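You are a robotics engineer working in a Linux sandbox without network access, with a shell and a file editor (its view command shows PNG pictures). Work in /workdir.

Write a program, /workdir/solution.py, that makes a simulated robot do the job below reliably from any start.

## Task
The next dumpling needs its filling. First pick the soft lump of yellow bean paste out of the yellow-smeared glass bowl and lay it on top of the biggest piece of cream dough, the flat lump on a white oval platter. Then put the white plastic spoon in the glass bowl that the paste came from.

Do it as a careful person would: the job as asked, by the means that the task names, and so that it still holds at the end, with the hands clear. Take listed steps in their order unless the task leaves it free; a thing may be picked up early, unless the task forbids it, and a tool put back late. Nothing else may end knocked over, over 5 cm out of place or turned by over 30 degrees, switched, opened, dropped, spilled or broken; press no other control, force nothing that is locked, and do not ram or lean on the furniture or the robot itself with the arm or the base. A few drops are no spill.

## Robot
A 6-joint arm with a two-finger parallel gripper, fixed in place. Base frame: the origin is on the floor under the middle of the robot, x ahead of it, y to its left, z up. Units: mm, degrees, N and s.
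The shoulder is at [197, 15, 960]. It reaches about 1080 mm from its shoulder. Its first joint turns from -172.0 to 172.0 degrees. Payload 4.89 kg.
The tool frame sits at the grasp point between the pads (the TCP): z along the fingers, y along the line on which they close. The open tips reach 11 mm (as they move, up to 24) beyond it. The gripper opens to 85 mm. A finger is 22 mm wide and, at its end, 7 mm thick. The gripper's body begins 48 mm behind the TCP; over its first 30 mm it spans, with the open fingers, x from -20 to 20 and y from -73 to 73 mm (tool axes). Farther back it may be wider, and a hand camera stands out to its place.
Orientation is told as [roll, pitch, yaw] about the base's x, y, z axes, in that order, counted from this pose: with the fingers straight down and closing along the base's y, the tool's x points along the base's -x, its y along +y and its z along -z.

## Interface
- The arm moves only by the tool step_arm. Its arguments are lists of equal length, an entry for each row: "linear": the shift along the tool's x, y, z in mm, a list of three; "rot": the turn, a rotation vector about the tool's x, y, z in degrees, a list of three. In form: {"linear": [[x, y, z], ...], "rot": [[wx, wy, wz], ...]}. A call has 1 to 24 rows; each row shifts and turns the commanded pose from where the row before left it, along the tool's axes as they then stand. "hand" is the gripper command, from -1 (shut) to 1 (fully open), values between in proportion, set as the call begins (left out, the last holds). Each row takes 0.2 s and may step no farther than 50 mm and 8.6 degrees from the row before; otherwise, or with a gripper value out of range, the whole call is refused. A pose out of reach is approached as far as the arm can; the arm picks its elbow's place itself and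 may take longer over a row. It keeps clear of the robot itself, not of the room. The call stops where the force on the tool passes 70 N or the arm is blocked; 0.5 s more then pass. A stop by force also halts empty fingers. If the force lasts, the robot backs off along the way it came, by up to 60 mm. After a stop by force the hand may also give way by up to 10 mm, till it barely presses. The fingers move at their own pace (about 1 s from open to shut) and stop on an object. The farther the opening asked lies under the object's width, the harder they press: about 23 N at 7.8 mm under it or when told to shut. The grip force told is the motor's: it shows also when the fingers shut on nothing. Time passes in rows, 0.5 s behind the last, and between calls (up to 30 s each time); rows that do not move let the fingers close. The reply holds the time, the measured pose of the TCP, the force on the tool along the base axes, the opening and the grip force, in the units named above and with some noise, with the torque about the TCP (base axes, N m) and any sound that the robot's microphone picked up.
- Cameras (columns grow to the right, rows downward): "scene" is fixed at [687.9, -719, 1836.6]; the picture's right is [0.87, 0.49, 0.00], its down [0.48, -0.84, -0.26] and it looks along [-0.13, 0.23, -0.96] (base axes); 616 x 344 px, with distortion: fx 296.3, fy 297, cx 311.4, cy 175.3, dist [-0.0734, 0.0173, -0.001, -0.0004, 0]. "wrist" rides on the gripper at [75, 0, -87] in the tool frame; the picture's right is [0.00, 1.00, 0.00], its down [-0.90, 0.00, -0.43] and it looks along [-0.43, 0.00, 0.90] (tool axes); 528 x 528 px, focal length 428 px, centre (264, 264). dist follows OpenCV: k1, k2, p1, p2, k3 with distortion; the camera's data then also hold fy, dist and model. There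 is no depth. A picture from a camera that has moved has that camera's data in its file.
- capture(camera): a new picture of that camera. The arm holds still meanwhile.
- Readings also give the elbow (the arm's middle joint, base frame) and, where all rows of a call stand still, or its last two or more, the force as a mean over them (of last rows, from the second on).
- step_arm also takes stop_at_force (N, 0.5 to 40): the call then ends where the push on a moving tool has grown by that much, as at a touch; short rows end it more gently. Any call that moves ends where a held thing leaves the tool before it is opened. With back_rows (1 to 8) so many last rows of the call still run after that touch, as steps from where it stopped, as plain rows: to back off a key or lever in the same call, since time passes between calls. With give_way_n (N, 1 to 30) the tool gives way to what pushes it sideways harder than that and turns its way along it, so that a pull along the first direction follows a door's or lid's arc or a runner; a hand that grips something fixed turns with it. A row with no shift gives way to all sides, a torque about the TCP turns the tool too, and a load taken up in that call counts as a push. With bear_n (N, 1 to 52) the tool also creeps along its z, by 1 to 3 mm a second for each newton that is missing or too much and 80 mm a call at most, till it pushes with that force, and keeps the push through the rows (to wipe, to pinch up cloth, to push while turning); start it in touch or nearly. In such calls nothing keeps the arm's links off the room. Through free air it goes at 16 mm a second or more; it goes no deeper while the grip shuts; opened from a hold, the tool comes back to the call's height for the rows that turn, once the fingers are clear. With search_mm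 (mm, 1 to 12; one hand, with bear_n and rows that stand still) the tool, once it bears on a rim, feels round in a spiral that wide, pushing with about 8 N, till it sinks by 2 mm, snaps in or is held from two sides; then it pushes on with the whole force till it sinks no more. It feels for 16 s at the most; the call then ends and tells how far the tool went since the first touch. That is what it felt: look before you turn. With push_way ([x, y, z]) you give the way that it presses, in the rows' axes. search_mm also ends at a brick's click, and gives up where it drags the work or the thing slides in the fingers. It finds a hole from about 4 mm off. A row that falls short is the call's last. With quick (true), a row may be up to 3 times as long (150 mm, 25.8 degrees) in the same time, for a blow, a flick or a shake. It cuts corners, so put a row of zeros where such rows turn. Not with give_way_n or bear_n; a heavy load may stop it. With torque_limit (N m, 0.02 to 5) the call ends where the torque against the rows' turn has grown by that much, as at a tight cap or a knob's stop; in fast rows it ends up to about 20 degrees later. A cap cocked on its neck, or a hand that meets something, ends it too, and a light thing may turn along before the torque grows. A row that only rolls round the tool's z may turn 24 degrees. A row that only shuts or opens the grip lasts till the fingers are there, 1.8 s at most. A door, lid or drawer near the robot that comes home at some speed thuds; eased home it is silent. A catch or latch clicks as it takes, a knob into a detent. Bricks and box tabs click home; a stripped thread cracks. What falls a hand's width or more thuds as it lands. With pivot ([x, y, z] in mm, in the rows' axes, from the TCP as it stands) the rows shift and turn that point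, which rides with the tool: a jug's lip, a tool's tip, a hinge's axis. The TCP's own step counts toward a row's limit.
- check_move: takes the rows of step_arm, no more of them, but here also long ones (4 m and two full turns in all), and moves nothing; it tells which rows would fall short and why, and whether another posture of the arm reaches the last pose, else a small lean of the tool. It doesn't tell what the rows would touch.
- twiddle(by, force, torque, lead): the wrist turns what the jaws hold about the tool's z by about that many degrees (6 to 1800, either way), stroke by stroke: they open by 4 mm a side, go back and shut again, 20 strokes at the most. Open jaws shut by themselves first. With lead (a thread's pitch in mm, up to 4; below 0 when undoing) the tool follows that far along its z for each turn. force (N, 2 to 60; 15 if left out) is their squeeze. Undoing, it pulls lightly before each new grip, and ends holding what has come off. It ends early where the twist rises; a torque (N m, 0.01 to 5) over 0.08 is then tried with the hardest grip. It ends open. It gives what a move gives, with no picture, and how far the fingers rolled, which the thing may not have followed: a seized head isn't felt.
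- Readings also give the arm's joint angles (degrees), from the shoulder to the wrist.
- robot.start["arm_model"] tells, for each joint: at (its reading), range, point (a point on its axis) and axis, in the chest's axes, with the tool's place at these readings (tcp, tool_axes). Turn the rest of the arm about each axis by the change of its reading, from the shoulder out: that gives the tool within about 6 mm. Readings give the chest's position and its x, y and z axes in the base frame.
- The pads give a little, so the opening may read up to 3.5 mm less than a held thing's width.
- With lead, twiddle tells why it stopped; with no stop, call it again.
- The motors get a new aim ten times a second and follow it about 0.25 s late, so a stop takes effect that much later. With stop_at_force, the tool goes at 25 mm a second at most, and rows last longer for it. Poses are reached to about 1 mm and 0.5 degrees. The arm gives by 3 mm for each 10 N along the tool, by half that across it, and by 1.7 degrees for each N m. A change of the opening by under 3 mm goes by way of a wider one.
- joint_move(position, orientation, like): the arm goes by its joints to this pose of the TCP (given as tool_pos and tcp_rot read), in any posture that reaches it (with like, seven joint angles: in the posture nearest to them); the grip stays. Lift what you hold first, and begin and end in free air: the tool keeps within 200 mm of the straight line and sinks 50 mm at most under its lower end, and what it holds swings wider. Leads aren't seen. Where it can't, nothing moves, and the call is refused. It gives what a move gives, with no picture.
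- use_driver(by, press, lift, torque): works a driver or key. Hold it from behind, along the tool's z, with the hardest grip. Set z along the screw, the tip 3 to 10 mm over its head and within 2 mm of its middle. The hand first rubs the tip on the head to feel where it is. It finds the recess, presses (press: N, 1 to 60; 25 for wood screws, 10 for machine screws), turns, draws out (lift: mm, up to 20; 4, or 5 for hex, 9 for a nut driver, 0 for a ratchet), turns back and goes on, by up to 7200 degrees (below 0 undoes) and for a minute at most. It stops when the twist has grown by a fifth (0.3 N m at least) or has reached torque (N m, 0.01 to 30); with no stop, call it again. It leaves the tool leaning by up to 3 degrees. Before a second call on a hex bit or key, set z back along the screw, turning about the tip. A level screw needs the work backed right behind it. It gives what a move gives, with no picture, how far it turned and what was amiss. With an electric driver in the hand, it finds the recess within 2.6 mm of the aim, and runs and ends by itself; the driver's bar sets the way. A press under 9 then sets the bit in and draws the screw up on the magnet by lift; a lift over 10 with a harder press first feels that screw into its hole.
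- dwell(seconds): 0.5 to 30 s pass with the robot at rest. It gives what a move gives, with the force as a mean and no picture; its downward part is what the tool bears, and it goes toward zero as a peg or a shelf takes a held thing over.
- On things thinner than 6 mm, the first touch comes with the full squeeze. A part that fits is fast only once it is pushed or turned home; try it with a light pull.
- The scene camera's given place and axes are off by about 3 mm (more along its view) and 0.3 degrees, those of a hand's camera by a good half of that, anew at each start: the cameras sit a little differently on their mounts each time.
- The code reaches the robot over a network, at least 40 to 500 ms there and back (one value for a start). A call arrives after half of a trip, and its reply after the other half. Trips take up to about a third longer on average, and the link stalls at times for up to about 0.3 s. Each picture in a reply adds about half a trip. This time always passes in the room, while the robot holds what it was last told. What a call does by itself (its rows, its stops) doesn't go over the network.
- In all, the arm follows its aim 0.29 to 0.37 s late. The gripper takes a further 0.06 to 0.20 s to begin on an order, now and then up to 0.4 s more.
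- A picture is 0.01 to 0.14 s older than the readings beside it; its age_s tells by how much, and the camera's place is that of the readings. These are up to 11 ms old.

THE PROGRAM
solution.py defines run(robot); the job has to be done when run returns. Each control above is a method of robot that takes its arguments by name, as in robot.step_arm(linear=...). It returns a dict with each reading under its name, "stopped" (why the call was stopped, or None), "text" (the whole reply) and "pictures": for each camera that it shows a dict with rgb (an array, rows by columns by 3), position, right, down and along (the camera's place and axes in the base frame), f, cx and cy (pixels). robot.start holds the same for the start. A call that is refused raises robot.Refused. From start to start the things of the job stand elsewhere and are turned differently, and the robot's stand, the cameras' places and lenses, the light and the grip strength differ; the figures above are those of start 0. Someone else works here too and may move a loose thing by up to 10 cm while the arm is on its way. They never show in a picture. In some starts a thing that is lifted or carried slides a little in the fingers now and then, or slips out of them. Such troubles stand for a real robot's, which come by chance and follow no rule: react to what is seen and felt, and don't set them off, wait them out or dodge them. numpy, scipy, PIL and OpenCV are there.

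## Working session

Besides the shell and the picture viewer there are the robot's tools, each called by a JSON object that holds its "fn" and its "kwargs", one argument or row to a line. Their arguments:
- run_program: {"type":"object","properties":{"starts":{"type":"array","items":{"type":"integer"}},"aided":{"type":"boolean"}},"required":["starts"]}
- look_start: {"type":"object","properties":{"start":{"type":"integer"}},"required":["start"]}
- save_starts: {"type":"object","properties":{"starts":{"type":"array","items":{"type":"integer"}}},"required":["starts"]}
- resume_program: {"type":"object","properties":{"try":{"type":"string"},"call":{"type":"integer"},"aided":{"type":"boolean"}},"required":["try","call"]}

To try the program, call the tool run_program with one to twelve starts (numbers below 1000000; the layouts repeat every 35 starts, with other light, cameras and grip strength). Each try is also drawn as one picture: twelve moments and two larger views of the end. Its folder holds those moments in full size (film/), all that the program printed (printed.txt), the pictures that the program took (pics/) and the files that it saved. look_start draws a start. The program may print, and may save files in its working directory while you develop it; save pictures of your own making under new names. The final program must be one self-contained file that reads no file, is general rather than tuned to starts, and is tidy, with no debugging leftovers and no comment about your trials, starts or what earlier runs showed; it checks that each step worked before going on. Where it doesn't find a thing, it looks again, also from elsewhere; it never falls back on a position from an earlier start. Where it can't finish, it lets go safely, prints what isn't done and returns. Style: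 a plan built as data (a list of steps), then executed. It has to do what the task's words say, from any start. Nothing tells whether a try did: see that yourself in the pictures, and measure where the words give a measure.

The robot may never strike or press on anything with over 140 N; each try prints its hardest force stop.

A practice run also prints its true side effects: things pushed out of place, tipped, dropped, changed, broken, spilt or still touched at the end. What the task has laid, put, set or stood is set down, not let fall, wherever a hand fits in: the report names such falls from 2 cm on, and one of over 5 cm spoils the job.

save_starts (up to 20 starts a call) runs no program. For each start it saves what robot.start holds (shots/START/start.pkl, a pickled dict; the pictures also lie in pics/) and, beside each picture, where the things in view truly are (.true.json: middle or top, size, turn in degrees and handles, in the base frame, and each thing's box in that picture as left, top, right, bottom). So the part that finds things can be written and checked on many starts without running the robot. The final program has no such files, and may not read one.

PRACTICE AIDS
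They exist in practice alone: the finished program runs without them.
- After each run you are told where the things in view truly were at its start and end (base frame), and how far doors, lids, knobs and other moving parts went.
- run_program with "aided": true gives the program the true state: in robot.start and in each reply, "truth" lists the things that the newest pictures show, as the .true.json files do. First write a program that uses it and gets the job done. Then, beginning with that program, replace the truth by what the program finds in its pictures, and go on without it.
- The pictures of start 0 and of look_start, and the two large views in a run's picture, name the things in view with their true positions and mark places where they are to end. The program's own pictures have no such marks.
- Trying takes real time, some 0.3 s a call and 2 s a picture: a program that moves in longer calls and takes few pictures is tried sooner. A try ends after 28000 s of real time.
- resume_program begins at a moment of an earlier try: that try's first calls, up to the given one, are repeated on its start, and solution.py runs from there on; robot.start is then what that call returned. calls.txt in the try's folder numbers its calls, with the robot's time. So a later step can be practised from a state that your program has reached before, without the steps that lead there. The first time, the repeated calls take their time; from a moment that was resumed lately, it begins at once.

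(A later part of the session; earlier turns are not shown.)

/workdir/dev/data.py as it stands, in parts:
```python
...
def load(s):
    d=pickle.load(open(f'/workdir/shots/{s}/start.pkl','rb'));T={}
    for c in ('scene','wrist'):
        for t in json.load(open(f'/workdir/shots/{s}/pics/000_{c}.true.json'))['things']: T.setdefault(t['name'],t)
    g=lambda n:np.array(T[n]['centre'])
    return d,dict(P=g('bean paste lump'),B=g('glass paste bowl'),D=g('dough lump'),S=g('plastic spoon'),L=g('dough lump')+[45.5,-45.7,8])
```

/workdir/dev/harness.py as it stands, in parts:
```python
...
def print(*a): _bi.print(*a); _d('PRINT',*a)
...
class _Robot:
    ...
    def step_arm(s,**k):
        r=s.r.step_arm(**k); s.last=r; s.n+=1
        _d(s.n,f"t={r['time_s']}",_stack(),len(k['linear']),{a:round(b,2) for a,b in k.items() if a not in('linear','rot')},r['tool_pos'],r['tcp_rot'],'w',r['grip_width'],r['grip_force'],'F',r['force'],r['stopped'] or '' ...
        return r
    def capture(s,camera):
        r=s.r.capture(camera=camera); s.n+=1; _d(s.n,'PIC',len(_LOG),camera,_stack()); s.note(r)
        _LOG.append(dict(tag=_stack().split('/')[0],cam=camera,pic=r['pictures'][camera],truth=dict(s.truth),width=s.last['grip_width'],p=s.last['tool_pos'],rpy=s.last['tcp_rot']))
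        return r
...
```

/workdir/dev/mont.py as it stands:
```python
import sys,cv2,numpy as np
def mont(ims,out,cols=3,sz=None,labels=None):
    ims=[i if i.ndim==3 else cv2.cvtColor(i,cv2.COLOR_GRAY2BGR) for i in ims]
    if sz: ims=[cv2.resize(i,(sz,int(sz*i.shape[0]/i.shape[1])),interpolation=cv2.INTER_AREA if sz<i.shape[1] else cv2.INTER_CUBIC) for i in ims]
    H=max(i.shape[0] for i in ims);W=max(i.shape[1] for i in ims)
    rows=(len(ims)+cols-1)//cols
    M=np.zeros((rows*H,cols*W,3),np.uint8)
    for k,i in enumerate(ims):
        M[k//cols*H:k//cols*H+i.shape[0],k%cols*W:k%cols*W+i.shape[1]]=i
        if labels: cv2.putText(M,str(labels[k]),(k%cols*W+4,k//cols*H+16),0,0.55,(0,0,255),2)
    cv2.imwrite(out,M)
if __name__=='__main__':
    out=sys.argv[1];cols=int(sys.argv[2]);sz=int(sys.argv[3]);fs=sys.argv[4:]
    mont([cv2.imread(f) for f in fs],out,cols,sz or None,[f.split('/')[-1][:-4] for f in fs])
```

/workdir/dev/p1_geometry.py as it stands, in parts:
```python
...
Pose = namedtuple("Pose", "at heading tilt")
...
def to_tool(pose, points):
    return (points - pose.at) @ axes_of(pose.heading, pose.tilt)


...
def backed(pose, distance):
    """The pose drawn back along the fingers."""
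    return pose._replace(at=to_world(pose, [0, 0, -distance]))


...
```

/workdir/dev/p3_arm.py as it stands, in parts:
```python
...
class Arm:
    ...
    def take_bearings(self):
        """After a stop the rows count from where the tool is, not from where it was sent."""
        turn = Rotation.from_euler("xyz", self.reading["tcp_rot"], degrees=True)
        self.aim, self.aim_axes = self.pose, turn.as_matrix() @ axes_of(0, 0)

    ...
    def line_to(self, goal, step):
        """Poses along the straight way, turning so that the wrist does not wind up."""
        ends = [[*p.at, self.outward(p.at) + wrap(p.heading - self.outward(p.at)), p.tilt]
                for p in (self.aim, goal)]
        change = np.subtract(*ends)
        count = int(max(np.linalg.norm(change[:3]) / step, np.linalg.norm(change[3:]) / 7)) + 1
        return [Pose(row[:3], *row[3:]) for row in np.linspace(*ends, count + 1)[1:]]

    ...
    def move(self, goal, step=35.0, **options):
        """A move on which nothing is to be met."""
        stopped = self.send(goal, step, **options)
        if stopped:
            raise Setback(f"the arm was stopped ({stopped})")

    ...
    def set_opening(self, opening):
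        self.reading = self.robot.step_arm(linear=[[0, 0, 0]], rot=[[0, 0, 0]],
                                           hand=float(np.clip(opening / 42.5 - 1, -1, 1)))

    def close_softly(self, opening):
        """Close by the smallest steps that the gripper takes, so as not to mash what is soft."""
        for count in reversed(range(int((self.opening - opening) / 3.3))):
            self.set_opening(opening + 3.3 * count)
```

View /tmp/a.png

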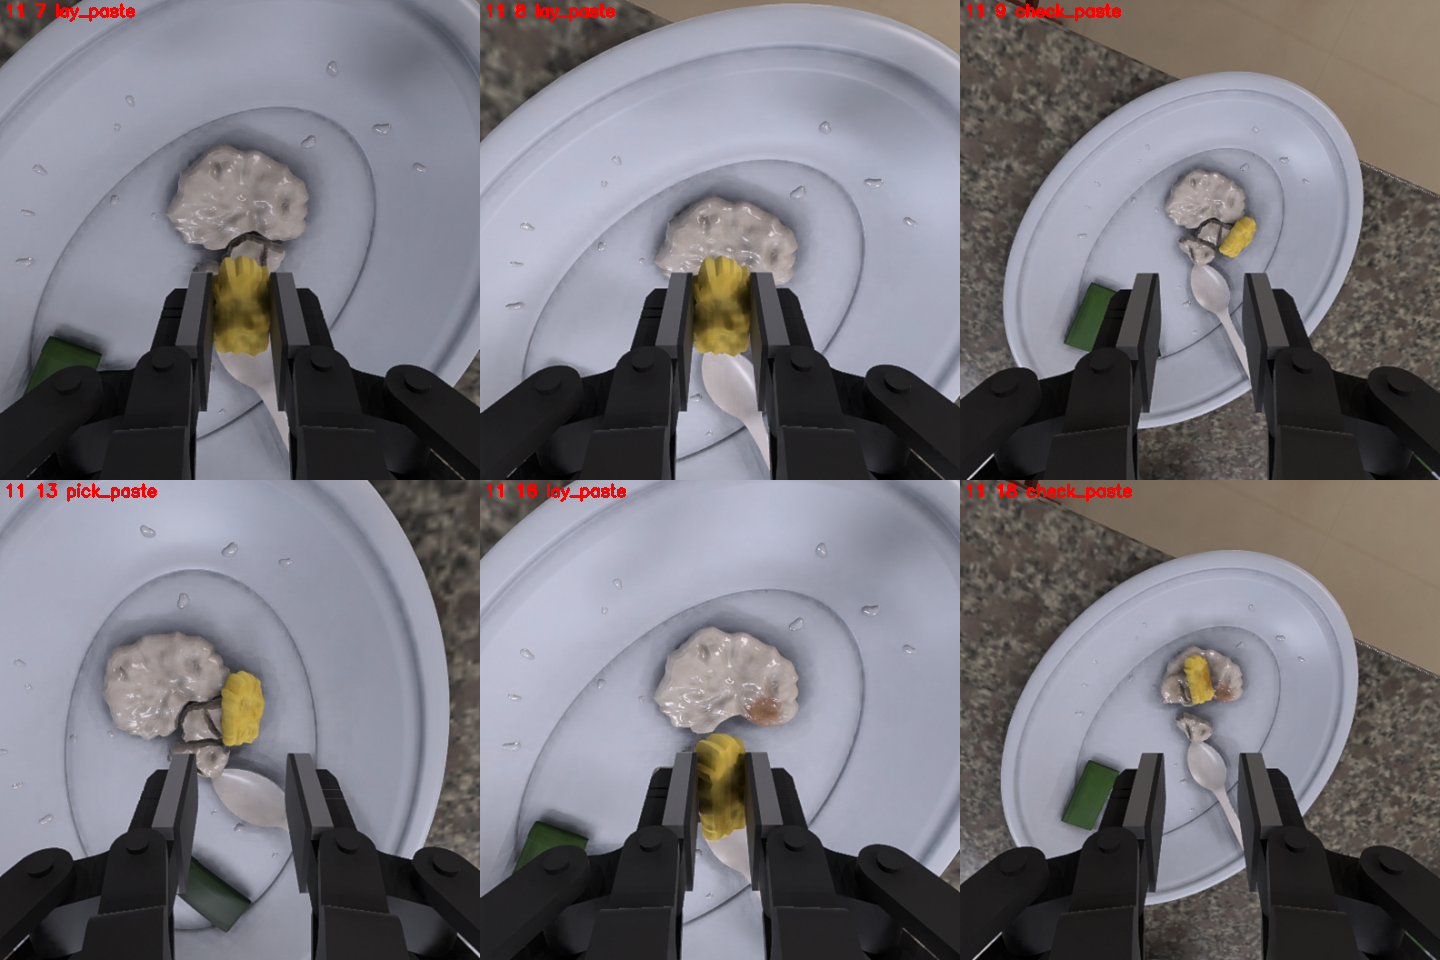

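```bash
cd /workdir; ls runs/016_start11 runs/016_start11/film; cat runs/016_start11/printed.txt; sed -n 25,36p runs/016_start11/calls.txt | cut -c1-200; ls runs/016_start11/*.json runs/016_start11/*.txt
```

```text
runs/016_start11:
calls.txt
debug.txt
film
film.png
log.pkl
pics
printed.txt
solution.py

runs/016_start11/film:
00_0s.png
01_21s.png
02_35s.png
03_48s.png
04_60s.png
05_72s.png
06_93s.png
07_107s.png
08_119s.png
09_133s.png
10_151s.png
11_169s.png
check paste: the paste does not lie on the dough
Done: the paste lies on the dough and the spoon in the paste bowl.
25 54.6 s step_arm
26 54.8 s capture
27 57.4 s step_arm
28 60.0 s step_arm
29 61.5 s step_arm
30 64.1 s step_arm
31 65.7 s step_arm
32 65.9 s capture
33 67.7 s step_arm
34 67.8 s capture
35 69.7 s step_arm
36 69.9 s capture
runs/016_start11/calls.txt
runs/016_start11/debug.txt
runs/016_start11/printed.txtls: cannot access 'runs/016_start11/*.json': No such file or directory
```

```bash
cd /workdir; cat > solution.py <<'EOF'
import numpy as np, pickle
def run(robot):
    log=[]
    def cap(tag):
        r=robot.capture(camera='wrist')
        print(tag,[(t['centre'],t.get('size')) for t in r['truth'] if t['name']=='bean paste lump'])
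        log.append(dict(tag=tag,pic=r['pictures']['wrist']))
    cap('before')
    r=robot.step_arm(linear=[[0,0,0]],rot=[[0,0,0]],hand=27.3/42.5-1); print(r['grip_width'],r['time_s'])
    cap('open')
    for k in range(3):
        r=robot.step_arm(linear=[[0,0,-14.3]]*2,rot=[[0,0,0]]*2); cap('up%d'%k)
    r=robot.step_arm(linear=[[0,0,-30]]*2,rot=[[0,0,0]]*2); cap('up')
    pickle.dump(log,open('log.pkl','wb'))
EOF
```

```text
(no output)
```

{"fn": "resume_program", "kwargs": {
  "try": "016_start11",
  "call": 28,
  "aided": true
}}

```text
start 11: the program ran to its end; ended at 68 s after 11 calls; force stops 0; side effects: none; picture: runs/017_start11/film.png
truly, at the start (base frame, mm): bean paste lump middle [741.0, -560.0, 805.0]; dough lump middle [748.0, -277.0, 810.0]; plastic spoon middle [859.0, -298.0, 823.0], turned -174.0 degrees; glass paste bowl middle [727.0, -759.0, 832.0], turned -174.0 degrees; dough piece middle [776.0, -280.0, 811.0]; dough piece middle [784.0, -298.0, 811.0]; oval platter middle [793.0, -323.0, 818.0], turned -150.0 degrees
truly, at the end (base frame, mm): bean paste lump middle [745.0, -276.0, 821.0]; dough lump middle [748.0, -277.0, 810.0]; plastic spoon middle [859.0, -298.0, 823.0], turned -174.0 degrees; glass paste bowl middle [727.0, -759.0, 832.0], turned -174.0 degrees; dough piece middle [776.0, -280.0, 811.0]; dough piece middle [784.0, -298.0, 811.0]; oval platter middle [793.0, -323.0, 818.0], turned -150.0 degrees; untied leaf parcel middle [842.0, -380.0, 810.0]; untied leaf parcel middle [810.0, -410.0, 811.0]; rice bowl middle [1049.0, -452.0, 826.0], turned -135.0 degrees; glass oil bowl middle [992.0, -579.0, 832.0], turned -135.0 degrees; tied leaf parcel middle [1127.0, -188.0,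 810.0]; leaf shred middle [1049.0, -546.0, 801.0]
truly, parts that move: top island drawer unit drawer slides from 0 (shut) to 475 (open) mm: 0 at the start, 0 to 0 on the way, 0 at the end; second island drawer unit drawer slides from 0 (shut) to 475 (open) mm: 0 at the start, 0 to 0 on the way, 0 at the end
before [([744.0, -278.0, 821.0], None)]
27.7 61.1
open [([745.0, -276.0, 821.0], None)]
up0 [([745.0, -276.0, 821.0], None)]
up1 [([745.0, -276.0, 821.0], None)]
up2 [([745.0, -276.0, 821.0], None)]
up [([745.0, -276.0, 821.0], None)]
```

```bash
cd /workdir; cat > solution.py <<'EOF'
import numpy as np, pickle
def run(robot):
    r=robot.capture(camera='wrist')
    print([(t['centre']) for t in r['truth'] if t['name']=='bean paste lump'])
EOF
```

```text
(no output)
```

{"fn": "resume_program", "kwargs": {
  "try": "016_start11",
  "call": 31,
  "aided": true
}}

```text
start 11: the program ran to its end; ended at 65 s after 1 calls; force stops 0; side effects: none; picture: runs/018_start11/film.png
truly, at the start (base frame, mm): bean paste lump middle [741.0, -560.0, 805.0]; dough lump middle [748.0, -277.0, 810.0]; plastic spoon middle [859.0, -298.0, 823.0], turned -174.0 degrees; glass paste bowl middle [727.0, -759.0, 832.0], turned -174.0 degrees; dough piece middle [776.0, -280.0, 811.0]; dough piece middle [784.0, -298.0, 811.0]; oval platter middle [793.0, -323.0, 818.0], turned -150.0 degrees
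truly, at the end (base frame, mm): bean paste lump middle [745.0, -276.0, 821.0]; dough lump middle [748.0, -277.0, 810.0]; plastic spoon middle [859.0, -298.0, 823.0], turned -174.0 degrees; glass paste bowl middle [727.0, -759.0, 832.0], turned -174.0 degrees; dough piece middle [776.0, -280.0, 811.0]; dough piece middle [784.0, -298.0, 811.0]; oval platter middle [793.0, -323.0, 818.0], turned -150.0 degrees; untied leaf parcel middle [842.0, -380.0, 810.0]; untied leaf parcel middle [810.0, -410.0, 811.0]; rice bowl middle [1049.0, -452.0, 826.0], turned -135.0 degrees; tied leaf parcel middle [1089.0, -185.0, 810.0]; glass oil bowl middle [992.0, -579.0, 832.0], turned -135.0 degrees
[[745.0, -276.0, 821.0]]
```

```bash
cd /workdir; sed -n 20,100p runs/016_start10/debug.txt | cut -c1-200 | grep -v "spot\|find_rims" | head -70; echo; grep -n "close_softly\|TRUE bean\|PRINT\|choose\|lower " runs/016_start20/debug.txt | cut -c1-190
```

```text
5 t=17.4 pick_paste/locate/look/move/send 4 {} [662.0, -481.9, 998.2] [-0.1, 5.0, -38.6] w 85.2 0.2 F [1.0, -0.3, 0.4]  
6 PIC 2 wrist pick_paste/locate/look/view_of
7 t=19.7 pick_paste/second_look/look/move/send 4 {} [704.5, -427.1, 1000.7] [-0.1, 5.0, -38.6] w 85.2 0.1 F [0.6, -0.1, 0.1]  
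8 PIC 3 wrist pick_paste/second_look/look/view_of
       find_lump (array([ 668.8, -488.2,  803.5]), 25, '->', (array([ 669.4, -488.5,  803.5]),), array([22.1, 36.8]))
       crossing (array([ 669.2, -488.5,  803. ]), 0.6333721905858879)
       choose (42.9, (array([ 671.5, -486.1,  823.2]), 225.0, 15.0), 47.4, 29.132799384885764, 'counter', 798.0)
9 t=22.9 pick_paste/hover/set_opening 1 {'hand': 0.12} [704.4, -427.2, 1000.7] [-0.1, 5.0, -38.6] w 47.4 0.1 F [0.3, -0.2, 0.5]  
10 t=27.0 pick_paste/hover/move/send 17 {} [690.6, -467.3, 931.3] [0.1, -14.9, -134.9] w 47.4 0.1 F [1.1, 0.5, -0.4]  
11 t=30.2 pick_paste/hover/feel/send 12 {'stop_at_force': 4.0} [680.5, -477.6, 883.1] [0.1, -14.9, -134.9] w 47.4 0.1 F [0.8, 0.2, -0.2]  
12 PIC 4 wrist pick_paste/hover/view_of
       find_lump (array([ 669.2, -488.5,  803. ]), 10, '->', (array([ 669.9, -487.7,  803. ]),), array([26.1, 36. ]))
13 t=33.5 pick_paste/lower/feel/send 12 {'stop_at_force': 3.5} [672.6, -485.5, 834.9] [0.1, -14.9, -134.9] w 47.4 0.2 F [0.1, -0.5, -0.1]  
14 t=35.9 pick_paste/lower/feel/send 16 {'stop_at_force': 2.5} [672.7, -485.5, 823.6] [0.0, -14.9, -134.9] w 47.4 0.4 F [0.1, 0.1, 0.4] stopped in row 9: the force on the tool changed by as much as wa
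       lower 0.4017456560903838
15 t=37.2 pick_paste/move/send 3 {} [671.6, -485.5, 826.6] [0.1, -14.9, -134.9] w 47.4 0.2 F [0.3, 0.7, 0.1]  
16 t=39.0 pick_paste/close_softly/set_opening 1 {'hand': -0.0} [671.6, -485.5, 826.5] [0.1, -14.9, -134.9] w 42.4 0.0 F [0.4, -0.8, 0.3]  
17 t=40.7 pick_paste/close_softly/set_opening 1 {'hand': -0.08} [671.6, -485.5, 826.5] [0.1, -14.9, -134.9] w 39.7 0.0 F [-0.1, 0.6, -1.1]  
18 t=42.3 pick_paste/close_softly/set_opening 1 {'hand': -0.16} [671.6, -485.5, 826.5] [0.1, -14.9, -134.9] w 35.6 0.1 F [-0.6, 0.4, 0.0]  
19 t=44.0 pick_paste/close_softly/set_opening 1 {'hand': -0.24} [671.6, -485.5, 826.5] [0.1, -14.9, -134.9] w 32.5 0.2 F [-0.6, -0.4, 0.7]  
20 t=49.7 pick_paste/close_softly/set_opening 1 {'hand': -0.31} [671.6, -485.5, 826.6] [0.1, -14.9, -134.9] w 28.3 0.6 F [-0.4, -0.5, -0.3]  
21 t=52.5 pick_paste/rise/move/send 10 {} [687.1, -470.6, 902.5] [0.1, -14.9, -134.9] w 28.3 0.3 F [0.3, -0.1, -1.1]  
22 PIC 5 wrist pick_paste/check_paste_held/view_of
      TRUE bean paste lump [685.0, -474.0, 879.0] None None
       find_lump (array([ 685.4, -472.8,  881.5]), 16, '->', (array([ 688.5, -469.2,  881.5]),), array([27.6, 24.7]))
23 PIC 6 wrist lay_paste/check_paste_held/view_of
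       find_lump (array([ 688.5, -469.2,  881.5]), 16, '->', (array([ 688.6, -469.2,  881.5]),), array([27.9, 24.7]))
24 t=57.3 lay_paste/locate/look/move/send 19 {} [696.1, -211.4, 883.3] [-0.1, 5.0, -18.7] w 28.3 0.0 F [-0.2, 1.1, -0.1]  
25 PIC 7 wrist lay_paste/locate/look/view_of
      TRUE bean paste lump [695.0, -465.0, 807.0] None None
       choose (0.0, (array([ 675. , -208.4,  844.5]), -18.7, 14.9), 37.3, None, 'counter', 800.1)
26 t=59.4 lay_paste/move/send 5 {} [674.9, -207.7, 882.4] [-0.1, -14.6, -18.7] w 28.3 0.1 F [0.0, 0.1, -0.2]  
27 PIC 8 wrist lay_paste/check_paste_held/view_of
       find_lump (array([ 672.8, -206.9,  861.4]), 16, '->', None, None)
PRINT lay paste: the bean paste is not in the hand
28 t=61.4 check_paste/rise/move/send 6 {} [658.7, -203.5, 943.4] [-0.1, -14.7, -18.6] w 28.3 0.2 F [0.2, 0.2, 0.2]  
29 t=63.2 check_paste/locate/look/move/send 5 {} [666.5, -206.2, 1000.6] [-0.1, 5.0, -18.8] w 28.3 0.0 F [0.2, -0.8, 0.5]  
30 PIC 9 wrist check_paste/locate/look/view_of
31 t=64.8 check_paste/locate/search/look/move/send 3 {} [666.5, -206.2, 1000.6] [-0.1, 5.0, -18.8] w 28.3 0.1 F [-0.1, 0.3, -0.3]  
32 PIC 10 wrist check_paste/locate/search/look/view_of
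33 PIC 11 scene check_paste/locate/search/view_of
34 t=69.5 check_paste/locate/look/move/send 14 {} [668.6, -484.9, 1001.2] [-0.3, 4.9, -36.3] w 28.3 0.0 F [0.4, 0.7, 0.0]  
35 PIC 12 wrist check_paste/locate/look/view_of
36 t=73.4 check_paste/locate/look/move/send 14 {} [661.9, -202.7, 1002.3] [-0.3, 4.8, -18.8] w 28.3 0.2 F [0.4, -0.5, -0.3]  
37 PIC 13 wrist check_paste/locate/look/view_of
PRINT check paste: the paste does not lie on the dough
38 t=76.9 pick_paste/locate/look/move/send 13 {} [686.1, -461.4, 1003.3] [0.3, 5.3, -36.3] w 28.3 0.1 F [-0.1, 0.9, 0.3]  
39 PIC 14 wrist pick_paste/locate/look/view_of
40 t=79.4 pick_paste/second_look/look/move/send 5 {} [728.5, -404.0, 1004.9] [0.2, 5.3, -36.3] w 28.3 0.1 F [0.0, -0.9, -0.3]  
41 PIC 15 wrist pick_paste/second_look/look/view_of
       find_lump (array([ 693.4, -465.2,  805.6]), 25, '->', (array([ 693.6, -465.2,  805.6]),), array([25.4, 33.4]))
       crossing (array([ 693.6, -465.4,  804.9]), 0.21102314872618486)
       choose (5.6, (array([ 694.7, -465.7,  824.4]), 345.0, -5.0), 35.1, 20.512244923815555, 'counter', 800.1)
42 t=80.9 pick_paste/hover/set_opening 1 {'hand': -0.17} [728.5, -404.1, 1004.9] [0.2, 5.3, -36.3] w 35.4 0.2 F [0.4, -0.2, -0.5]  
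43 t=82.9 pick_paste/hover/move/send 6 {} [705.7, -470.6, 944.2] [0.3, 5.3, -15.2] w 35.4 0.1 F [-0.6, 0.1, 0.1]  
44 t=86.4 pick_paste/hover/feel/send 14 {'stop_at_force': 4.0} [699.2, -467.3, 888.1] [0.3, 5.3, -15.2] w 35.4 0.0 F [0.1, -0.4, -0.7]  
45 PIC 16 wrist pick_paste/hover/view_of
       find_lump (array([ 693.6, -465.4,  804.9]), 10, '->', (array([ 693.8, -465.7,  804.9]),), array([23. , 34.1]))
46 t=89.7 pick_paste/lower/feel/send 12 {'stop_at_force': 3.5} [695.4, -466.6, 837.0] [0.3, 5.3, -15.2] w 35.4 0.1 F [0.1, 0.4, -0.2]  
47 t=92.2 pick_paste/lower/feel/send 16 {'stop_at_force': 2.5} [694.8, -466.9, 824.0] [0.3, 5.3, -15.2] w 35.4 0.1 F [-0.6, -0.4, 1.3] stopped in row 10: the force on the tool changed by as much as wa
       lower -0.41255914404655414
48 t=93.6 pick_paste/move/send 3 {} [695.0, -466.7, 825.0] [-0.2, 5.2, -15.3] w 35.4 0.1 F [-0.4, -0.2, 0.0]  
49 t=94.9 pick_paste/close_softly/set_opening 1 {'hand': -0.28} [694.9, -466.8, 825.0] [-0.2, 5.2, -15.3] w 30.4 0.0 F [0.0, 0.1, 0.2]  
50 t=96.5 pick_paste/close_softly/set_opening 1 {'hand': -0.36} [694.9, -466.8, 825.5] [-0.2, 5.2, -15.3] w 27.3 0.1 F [0.3, -0.1, -0.1]  
51 t=98.2 pick_paste/close_softly/set_opening 1 {'hand': -0.44} [694.9, -466.8, 825.5] [-0.2, 5.2, -15.3] w 24.5 0.0 F [0.9, 0.5, -0.1]  
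52 t=99.8 pick_paste/close_softly/set_opening 1 {'hand': -0.52} [694.9, -466.8, 825.5] [-0.2, 5.2, -15.3] w 20.5 0.1 F [0.9, 0.8, 0.9]  
53 t=102.6 pick_paste/rise/move/send 10 {} [702.8, -467.8, 903.2] [-0.2, 5.2, -15.3] w 20.5 0.1 F [0.0, -0.3, -0.2]  
54 PIC 17 wrist pick_paste/check_paste_held/view_of

1:      TRUE bean paste lump [706.0, -525.0, 805.0] None None
29:       choose (53.6, (array([ 710.4, -520.2,  828.1]), 235.0, 20.0), 46.1, 28.284271247461945, 'counter', 802.0)
37:       lower -4.181014666125066
39:16 t=43.6 pick_paste/close_softly/set_opening 1 {'hand': -0.02} [708.9, -520.9, 827.0] [0.1, -19.9, -125.0] w 41.4 0.1 F [-0.5, -0.1, 0.1]  
40:17 t=45.1 pick_paste/close_softly/set_opening 1 {'hand': -0.1} [708.9, -520.9, 827.0] [0.1, -19.9, -125.0] w 38.3 0.2 F [-0.4, 0.4, 0.6]  
41:18 t=46.6 pick_paste/close_softly/set_opening 1 {'hand': -0.18} [708.9, -520.9, 827.0] [0.1, -19.9, -125.0] w 35.4 0.0 F [-0.1, 0.5, 0.3]  
42:19 t=52.4 pick_paste/close_softly/set_opening 1 {'hand': -0.26} [708.9, -520.9, 827.0] [0.1, -19.9, -125.0] w 29.1 0.0 F [0.0, -0.9, 0.1]  
43:20 t=53.9 pick_paste/close_softly/set_opening 1 {'hand': -0.33} [708.9, -520.9, 827.1] [0.1, -19.9, -125.0] w 28.4 0.1 F [-0.7, 0.7, -1.0]  
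46:      TRUE bean paste lump [697.0, -529.0, 805.0] None None
48:PRINT pick paste: the lift failed: the bean paste is not in the hand
62:       choose (69.3, (array([ 701.2, -522.8,  827.2]), 245.0, 30.0), 42.7, 25.1164328677462, 'counter', 799.9)
70:       lower -2.570394892181639
72:37 t=88.4 pick_paste/close_softly/set_opening 1 {'hand': -0.1} [701.2, -523.6, 827.6] [0.0, -30.0, -115.2] w 38.4 0.0 F [-0.3, 0.2, 0.1]  
73:38 t=89.9 pick_paste/close_softly/set_opening 1 {'hand': -0.18} [701.2, -523.6, 827.6] [0.0, -30.0, -115.2] w 35.2 0.1 F [0.0, 0.9, -0.4]  
74:39 t=90.9 pick_paste/close_softly/set_opening 1 {'hand': -0.25} [701.2, -523.6, 827.6] [0.0, -30.0, -115.2] w 32.4 0.0 F [-0.7, 0.0, 0.0]  
75:40 t=92.4 pick_paste/close_softly/set_opening 1 {'hand': -0.33} [701.2, -523.6, 827.7] [0.0, -30.0, -115.2] w 28.4 0.3 F [0.2, -0.3, -0.2]  
76:41 t=93.5 pick_paste/close_softly/set_opening 1 {'hand': -0.41} [701.2, -523.6, 827.8] [0.0, -30.0, -115.2] w 23.3 0.5 F [-0.4, -0.1, 0.5]  
79:      TRUE bean paste lump [717.0, -490.0, 882.0] None None
85:      TRUE bean paste lump [730.0, -248.0, 866.0] None None
87:       choose (0.0, (array([ 703.2, -239.5,  845. ]), -20.2, 30.0), 32.3, None, 'counter', 800.0)
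90:      TRUE bean paste lump [705.0, -242.0, 823.0] None None
92:PRINT lay paste: the bean paste is not in the hand
110:       choose (1.0, (array([ 830.4, -262.2,  846.3]), 5.4, 12.4), 28.0, None, 'counter', 800.0)
118:       lower 1.4436260045513336
129:       choose (6.4, (array([ 685. , -633.7,  853.2]), -45.4, 10.0), 22.0, None, 'counter', 800.0)
133:       lower 5.094933352819339
147:PRINT Done: the paste lies on the dough and the spoon in the paste bowl.
```

```bash
cd /workdir; python3 - <<'EOF'
import re,glob
for f in sorted(glob.glob('runs/01[3-6]_*/debug.txt')):
    t0=None;out=[]
    for l in open(f):
        m=re.match(r'(\d+) t=([\d.]+) (\S+) .* w ([\d.]+) ([\d.]+) F',l)
        if m:
            t=float(m[2])
            if 'close_softly' in m[3]:
                out.append(f"{m[4]}({t-t0:.1f}s,{m[5]})")
            elif out: print(f[5:-10],' '.join(out),'->',m[4]); out=[]
            t0=t
EOF
cat > solution.py <<'EOF'
import numpy as np, pickle
def run(robot):
    print(robot.start['grip_width'],robot.start['time_s'])
    r=robot.step_arm(linear=[[0,0,0]],rot=[[0,0,0]],hand=29.1328/42.5-1); print(r['text'])
EOF
```

```text
013_start12 39.1(1.3s,0.1) 36.5(1.7s,0.0) 33.3(1.7s,0.5) 27.3(1.2s,0.3) -> 27.3
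013_start16 28.0(1.2s,0.2) 25.2(1.7s,0.0) 21.2(1.7s,0.0) 17.7(1.7s,0.6) -> 17.7
014_start0 27.8(2.0s,0.0) 25.4(1.8s,0.1) 21.3(1.7s,0.1) 18.6(1.3s,0.2) -> 18.6
014_start12 44.3(1.7s,0.0) 41.3(1.7s,0.1) 37.0(1.6s,0.0) 34.5(1.7s,0.1) 29.1(1.3s,0.3) -> 29.1
014_start16 28.0(1.2s,0.1) 25.3(1.7s,0.0) 22.0(1.6s,0.2) 17.9(1.7s,0.2) -> 17.9
016_start10 42.4(1.8s,0.0) 39.7(1.7s,0.0) 35.6(1.6s,0.1) 32.5(1.7s,0.2) 28.3(5.7s,0.6) -> 28.3
016_start10 30.4(1.3s,0.0) 27.3(1.6s,0.1) 24.5(1.7s,0.0) 20.5(1.6s,0.1) -> 20.5
016_start11 28.2(1.8s,0.0) 24.4(1.7s,0.1) 21.3(1.0s,0.0) 18.3(1.7s,0.3) -> 18.3
016_start11 25.4(1.3s,0.0) 21.9(1.6s,0.0) 19.5(1.7s,0.5) 15.1(1.0s,0.7) -> 15.1
016_start14 42.1(1.2s,0.1) 39.4(1.6s,0.2) 35.9(1.6s,0.1) 31.9(1.6s,0.3) 27.0(1.2s,0.2) -> 27.0
016_start19 28.4(1.5s,0.0) 24.3(1.2s,0.1) 21.8(1.7s,0.1) 17.7(1.4s,0.3) -> 17.7
016_start2 28.5(1.7s,0.1) 24.3(1.4s,0.0) 21.6(1.5s,0.0) 18.5(5.6s,0.0) -> 18.5
016_start20 41.4(1.1s,0.1) 38.3(1.5s,0.2) 35.4(1.5s,0.0) 29.1(5.8s,0.0) 28.4(1.5s,0.1) -> 28.4
016_start20 38.4(1.1s,0.0) 35.2(1.5s,0.1) 32.4(1.0s,0.0) 28.4(1.5s,0.3) 23.3(1.1s,0.5) -> 23.3
016_start24 42.5(1.5s,0.1) 39.4(1.9s,0.0) 35.6(1.9s,0.1) 32.5(2.0s,0.7) 28.6(1.4s,0.4) -> 28.6
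016_start44 27.8(1.3s,0.0) 24.3(1.6s,0.0) 20.6(1.6s,0.0) 16.6(1.1s,0.4) -> 16.6
016_start45 42.6(1.3s,0.2) 39.1(1.7s,0.0) 35.1(1.6s,0.1) 31.1(5.9s,0.2) 28.0(1.3s,0.1) -> 28.0
016_start49 42.2(2.2s,0.1) 37.8(1.5s,0.0) 34.8(1.5s,0.1) 31.9(1.5s,0.0) 26.1(1.2s,0.1) -> 26.1
016_start7 42.6(1.1s,0.0) 39.0(1.5s,0.1) 34.9(1.4s,0.1) 32.6(1.5s,0.3) 26.3(5.7s,0.6) -> 26.3
016_start8 42.7(1.0s,0.1) 39.1(1.5s,0.1) 35.2(1.5s,0.1) 32.5(1.5s,0.0) 28.0(1.0s,0.4) -> 28.0
```

{"fn": "resume_program", "kwargs": {
  "try": "016_start10",
  "call": 19,
  "aided": true
}}

```text
start 10: the program ran to its end; ended at 49 s after 1 calls; force stops 0; side effects: paste is still touched; picture: runs/019_start10/film.png
truly, at the start (base frame, mm): bean paste lump middle [671.0, -489.0, 805.0]; dough lump middle [677.0, -207.0, 810.0]; plastic spoon middle [788.0, -227.0, 823.0], turned -174.0 degrees; glass paste bowl middle [575.0, -539.0, 832.0], turned 18.0 degrees; leaf shred middle [512.0, -388.0, 801.0]; leaf shred middle [518.0, -397.0, 801.0]
truly, at the end (base frame, mm): bean paste lump middle [670.0, -488.0, 805.0]; dough lump middle [677.0, -207.0, 810.0]; plastic spoon middle [788.0, -227.0, 823.0], turned -174.0 degrees; glass paste bowl middle [575.0, -539.0, 832.0], turned 18.0 degrees; untied leaf parcel middle [739.0, -339.0, 811.0]; untied leaf parcel middle [771.0, -309.0, 810.0]; oval platter middle [723.0, -252.0, 818.0], turned -150.0 degrees; glass oil bowl middle [921.0, -508.0, 832.0], turned -135.0 degrees; dough piece middle [713.0, -228.0, 811.0]; dough piece middle [706.0, -209.0, 811.0]; rice bowl middle [978.0, -381.0, 826.0], turned -135.0 degrees; banana leaf middle [974.0, -641.0, 801.0]; banana leaf middle [992.0, -655.0, 808.0]
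truly, parts that move: top island drawer unit drawer slides from 0 (shut) to 475 (open) mm: 0 at the start, 0 to 0 on the way, 0 at the end; second island drawer unit drawer slides from 0 (shut) to 475 (open) mm: 0 at the start, 0 to 0 on the way, 0 at the end
32.4 43.6
time_s: 49.4
tool_pos: [671.8, -485.5, 826.4]
tcp_rot: [0.0, -14.9, -134.8]
force: [0.2, -0.8, 0.2]
mean force: [0.11, -0.01, 0.11]
torque: [-0.02, 0.01, 0.02]
grip_width: 28.4
grip_force: 0.1
joint angles: [-43.7, 50.2, 0.0, 65.8, 115.7, 104.9, 91.1]
elbow: [300.6, -219.0, 1232.4]
joints allow a turn about the tool's z of: [80.0, -260.0]
chest position: [-0.0, -0.1, 960.1]
chest axes: [[1.0, 0.0, 0.0], [0.0, 1.0, 0.0], [0.0, 0.0, 1.0]]
```

```bash
cd /workdir; cat > dev/exp_head.py <<'EOF'

import pickle
def mk(robot,n):
    s=pickle.load(open(f'/workdir/shots/{n}/start.pkl','rb')) if False else None
    class A(Arm):
        def __init__(s,robot):
            s.robot=robot; s.reading=robot.start; s.base=np.array([0,0,960.]); s.take_bearings()
    return A(robot)
LOG=[]
def cap(robot,arm,tag,name='bean paste lump'):
    r=robot.capture(camera='wrist')
    t=[t['centre'] for t in r['truth'] if t['name']==name]
    print(tag,'t',arm.reading['time_s'],'w',arm.opening,arm.reading['grip_force'],'true',t,'tool',np.round(to_tool(arm.pose,np.array(t[0],float)),1) if t else None)
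    LOG.append(dict(tag=tag,pic=r['pictures']['wrist'])); pickle.dump(LOG,open('log.pkl','wb'))
EOF
cat > /tmp/e.py <<'EOF'
def run(robot):
    arm=mk(robot,10)
    cap(robot,arm,'start')
    arm.set_opening(29.13); cap(robot,arm,'closed')
    arm.move(backed(arm.aim,79),10.); cap(robot,arm,'lifted')
    goal=Pose(np.array([696.1,-211.4,883.3]),-18.7,-5.)
    for p in arm.line_to(goal,25)[1::4]:
        arm.move(p,25.); cap(robot,arm,'carry')
    arm.move(goal,25.); cap(robot,arm,'there')
    arm.move(Pose(np.array([674.9,-207.7,882.4]),-18.7,15),15.); cap(robot,arm,'entry')
EOF
cat dev/p1_geometry.py dev/p2_vision.py dev/p3_arm.py dev/exp_head.py /tmp/e.py > solution.py
```

```text
(no output)
```

{"fn": "resume_program", "kwargs": {
  "try": "016_start10",
  "call": 19,
  "aided": true
}}

```text
start 10: the program ran to its end; ended at 64 s after 17 calls; force stops 0; side effects: none; picture: runs/020_start10/film.png
truly, at the start (base frame, mm): bean paste lump middle [671.0, -489.0, 805.0]; dough lump middle [677.0, -207.0, 810.0]; plastic spoon middle [788.0, -227.0, 823.0], turned -174.0 degrees; glass paste bowl middle [575.0, -539.0, 832.0], turned 18.0 degrees; leaf shred middle [512.0, -388.0, 801.0]; leaf shred middle [518.0, -397.0, 801.0]
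truly, at the end (base frame, mm): bean paste lump middle [692.0, -452.0, 807.0]; dough lump middle [677.0, -207.0, 810.0]; plastic spoon middle [788.0, -227.0, 823.0], turned -174.0 degrees; glass paste bowl middle [575.0, -539.0, 832.0], turned 18.0 degrees; dough piece middle [706.0, -209.0, 811.0]; dough piece middle [713.0, -228.0, 811.0]; oval platter middle [723.0, -252.0, 818.0], turned -150.0 degrees; untied leaf parcel middle [771.0, -309.0, 810.0]; untied leaf parcel middle [739.0, -339.0, 811.0]; rice bowl middle [978.0, -381.0, 826.0], turned -135.0 degrees; glass oil bowl middle [921.0, -508.0, 832.0], turned -135.0 degrees; oval platter middle [1107.0, -157.0, 818.0], turned -113.0 degrees
start t 43.6 w 32.4 0.5 true [[670.0, -488.0, 805.0]] tool [ 2.5  0.5 21.4]
closed t 49.5 w 28.4 0.1 true [[670.0, -488.0, 805.0]] tool [ 2.6  0.5 21.5]
lifted t 52.4 w 28.4 0.4 true [[685.0, -473.0, 879.0]] tool [ 2.7  0.2 23.8]
carry t 54.0 w 28.4 0.1 true [[692.0, -452.0, 807.0]] tool [13.7  8.  92.2]
carry t 56.1 w 28.4 0.1 true [[692.0, -452.0, 807.0]] tool [-58.1   6.   97.3]
carry t 58.1 w 28.4 0.0 true [] tool None
carry t 60.2 w 28.4 0.1 true [] tool None
there t 62.1 w 28.4 0.1 true [] tool None
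entry t 63.9 w 28.4 0.1 true [] tool None
```

```bash
cd /workdir; python3 - <<'EOF'
import pickle,sys,cv2
sys.path.insert(0,'dev')
from mont import mont
L=pickle.load(open('runs/020_start10/log.pkl','rb'))
mont([l['pic']['rgb'][200:460,134:394,::-1].copy() for l in L[:4]],'/tmp/a.png',4,380,[l['tag'] for l in L[:4]])
EOF
sed -i 's/arm.set_opening(29.13); cap(robot,arm,.closed.)/arm.set_opening(29.13); arm.set_opening(25.5); cap(robot,arm,"closed")/' /tmp/e.py; cat dev/p1_geometry.py dev/p2_vision.py dev/p3_arm.py dev/exp_head.py /tmp/e.py > solution.py
```

```text
(no output)
```

View /tmp/a.png

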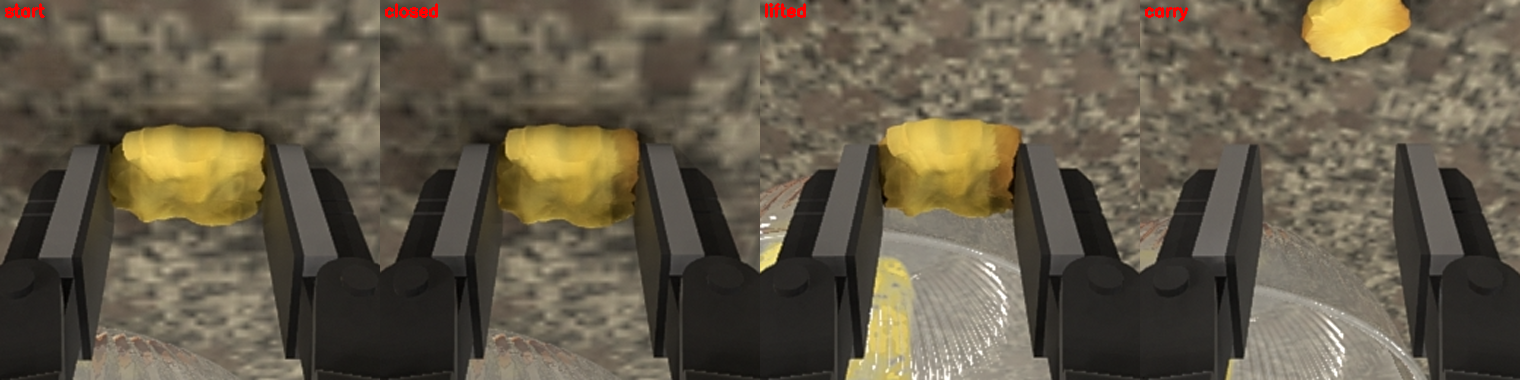

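{"fn": "resume_program", "kwargs": {
  "try": "016_start10",
  "call": 19,
  "aided": true
}}

```text
start 10: the program ran to its end; ended at 65 s after 18 calls; force stops 0; side effects: paste is still touched; picture: runs/021_start10/film.png
truly, at the start (base frame, mm): bean paste lump middle [671.0, -489.0, 805.0]; dough lump middle [677.0, -207.0, 810.0]; plastic spoon middle [788.0, -227.0, 823.0], turned -174.0 degrees; glass paste bowl middle [575.0, -539.0, 832.0], turned 18.0 degrees; leaf shred middle [512.0, -388.0, 801.0]; leaf shred middle [518.0, -397.0, 801.0]
truly, at the end (base frame, mm): bean paste lump middle [679.0, -207.0, 859.0]; dough lump middle [677.0, -207.0, 810.0]; plastic spoon middle [788.0, -227.0, 823.0], turned -174.0 degrees; glass paste bowl middle [575.0, -539.0, 832.0], turned 18.0 degrees; dough piece middle [706.0, -209.0, 811.0]; dough piece middle [713.0, -228.0, 811.0]; oval platter middle [723.0, -252.0, 818.0], turned -150.0 degrees; untied leaf parcel middle [771.0, -309.0, 810.0]; untied leaf parcel middle [739.0, -339.0, 811.0]; rice bowl middle [978.0, -381.0, 826.0], turned -135.0 degrees; glass oil bowl middle [921.0, -508.0, 832.0], turned -135.0 degrees; oval platter middle [1107.0, -157.0, 818.0], turned -113.0 degrees
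start t 43.6 w 32.4 0.5 true [[670.0, -488.0, 805.0]] tool [ 2.5  0.5 21.4]
closed t 50.6 w 24.5 0.3 true [[670.0, -489.0, 805.0]] tool [ 1.8  1.1 21.8]
lifted t 53.5 w 24.5 0.3 true [[684.0, -474.0, 880.0]] tool [ 1.5  0.8 23. ]
carry t 55.1 w 24.5 0.0 true [[688.0, -442.0, 878.0]] tool [ 2.4  0.5 22.5]
carry t 57.2 w 24.5 0.2 true [[690.0, -380.0, 871.0]] tool [ 2.4 -0.  23.8]
carry t 59.2 w 24.5 0.2 true [[694.0, -318.0, 869.0]] tool [ 2.4  0.4 23.3]
carry t 61.3 w 24.5 0.4 true [[695.0, -256.0, 863.0]] tool [ 1.7  0.3 23.1]
there t 63.2 w 24.5 0.6 true [[693.0, -208.0, 859.0]] tool [ 2.5  0.8 23.6]
entry t 65.0 w 24.5 0.2 true [[679.0, -207.0, 859.0]] tool [ 2.   0.9 23.4]
```

```bash
cd /workdir; python3 - <<'EOF'
import pickle,sys,cv2
sys.path.insert(0,'dev')
from mont import mont
L=pickle.load(open('runs/021_start10/log.pkl','rb'))
L=[L[i] for i in (1,2,5,8)]
L2=[]
for r in ('016_start20','016_start7','016_start45','016_start14','016_start49','016_start8','016_start24','016_start10'):
    l=[x for x in pickle.load(open(f'runs/{r}/log.pkl','rb')) if x['tag']=='check_paste' and x['cam']=='wrist']
    L2.append((l[-1]['pic']['rgb'][165:295,199:329,::-1].copy(),r))
mont([l['pic']['rgb'][200:460,134:394,::-1].copy() for l in L]+[a for a,b in L2],'/tmp/a.png',4,330,[l['tag'] for l in L]+[b for a,b in L2])
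EOF
```

```text
(no output)
```

View /tmp/a.png

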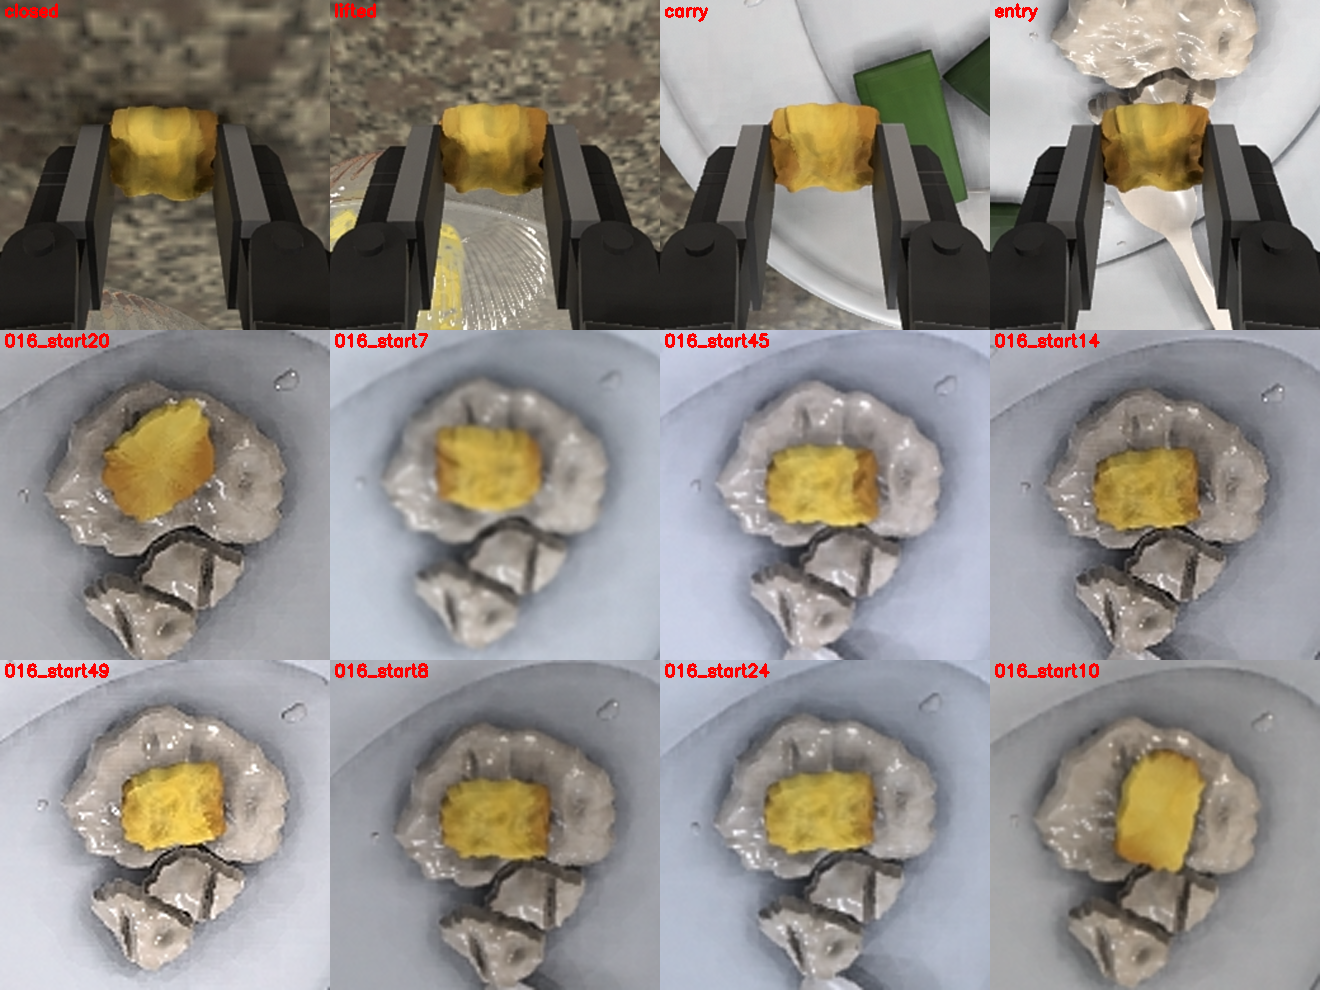

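```bash
cd /workdir; cat > /tmp/e.py <<'EOF'
def run(robot):
    arm=mk(robot,10)
    arm.close_softly(18.); cap(robot,arm,'closed')
    arm.set_opening(40)
    arm.move(backed(arm.aim,79),10.); cap(robot,arm,'lifted')
EOF
cat dev/p1_geometry.py dev/p2_vision.py dev/p3_arm.py dev/exp_head.py /tmp/e.py > solution.py
```

```text
(no output)
```

{"fn": "resume_program", "kwargs": {
  "try": "016_start10",
  "call": 19,
  "aided": true
}}

```text
start 10: the program ran to its end; ended at 53 s after 8 calls; force stops 0; side effects: none; picture: runs/022_start10/film.png
truly, at the start (base frame, mm): bean paste lump middle [671.0, -489.0, 805.0]; dough lump middle [677.0, -207.0, 810.0]; plastic spoon middle [788.0, -227.0, 823.0], turned -174.0 degrees; glass paste bowl middle [575.0, -539.0, 832.0], turned 18.0 degrees; leaf shred middle [512.0, -388.0, 801.0]; leaf shred middle [518.0, -397.0, 801.0]
truly, at the end (base frame, mm): bean paste lump middle [669.0, -489.0, 806.0]; dough lump middle [677.0, -207.0, 810.0]; plastic spoon middle [788.0, -227.0, 823.0], turned -174.0 degrees; glass paste bowl middle [575.0, -539.0, 832.0], turned 18.0 degrees; untied leaf parcel middle [739.0, -339.0, 811.0]; untied leaf parcel middle [771.0, -309.0, 810.0]; oval platter middle [723.0, -252.0, 818.0], turned -150.0 degrees; glass oil bowl middle [921.0, -508.0, 832.0], turned -135.0 degrees; dough piece middle [713.0, -228.0, 811.0]; dough piece middle [706.0, -209.0, 811.0]; rice bowl middle [978.0, -381.0, 826.0], turned -135.0 degrees; banana leaf middle [974.0, -641.0, 801.0]; banana leaf middle [992.0, -655.0, 808.0]
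closed t 48.2 w 16.9 0.4 true [[669.0, -489.0, 806.0]] tool [ 1.   0.5 21.1]
lifted t 52.4 w 40.0 0.0 true [[669.0, -489.0, 806.0]] tool [  0.9   0.2 100.6]
```

```bash
cd /workdir; python3 - <<'EOF'
import pickle,sys,cv2,glob
sys.path.insert(0,'dev')
exec(open('dev/p1_geometry.py').read())
np.set_printoptions(legacy='1.25',precision=1,suppress=True,linewidth=200)
from mont import mont
ims=[];lab=[]
for r in ('016_start24','016_start14','016_start8','016_start2','016_start44','016_start45'):
    L=pickle.load(open(f'runs/{r}/log.pkl','rb'))
    last=None;out=[]
    for k,l in enumerate(L):
        if l['tag']=='put_spoon' and l['cam']=='wrist' and l['width']<15:
            P=Pose(np.array(l['p']),l['rpy'][2],-l['rpy'][1]); t=l['truth']['plastic spoon']
            q=to_tool(P,np.array(t['centre']))
            if last is None or np.linalg.norm(q-last)>1.8:
                out.append(f"{k}:{q} w{l['width']} tilt{t.get('tilt')}/{P.tilt:.0f}"); last=q
                if r=='016_start24' and len(ims)<8: ims.append(l['pic']['rgb'][150:528,140:390,::-1].copy());lab.append(str(k))
    print(r,len(L),' | '.join(out))
H=[cv2.resize(i,None,fx=.9,fy=.9) for i in ims]
cv2.imwrite('/tmp/a.png',np.hstack(H))
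EOF
```

```text
016_start24 70 14:[14.   0.2 25.4] w8.6 tilt5/-5 | 26:[14.5  0.2 28.1] w8.6 tilt1/-5 | 31:[10.5  0.3 30. ] w8.1 tilt6/-5 | 34:[ 6.6  0.1 31.2] w8.1 tilt11/-5 | 37:[ 3.2  0.1 31.2] w8.2 tilt13/-5 | 46:[ 4.9 -0.1 11.1] w10.0 tilt6/-5 | 49:[ 7.5  0.4 12.1] w9.7 tilt6/-5
016_start14 110 14:[10.8  0.8 23.4] w9.2 tilt7/-5
016_start8 78 14:[12.1  0.3 24.5] w9.1 tilt5/1
016_start2 103 14:[13.4  0.5 21.9] w9.1 tilt11/16 | 18:[15.3  0.  22.9] w9.1 tilt7/13
016_start44 114 18:[ 7.5  0.3 21.5] w9.7 tilt14/19
016_start45 110 14:[16.6 -0.1 23.8] w8.7 tilt5/-5
```

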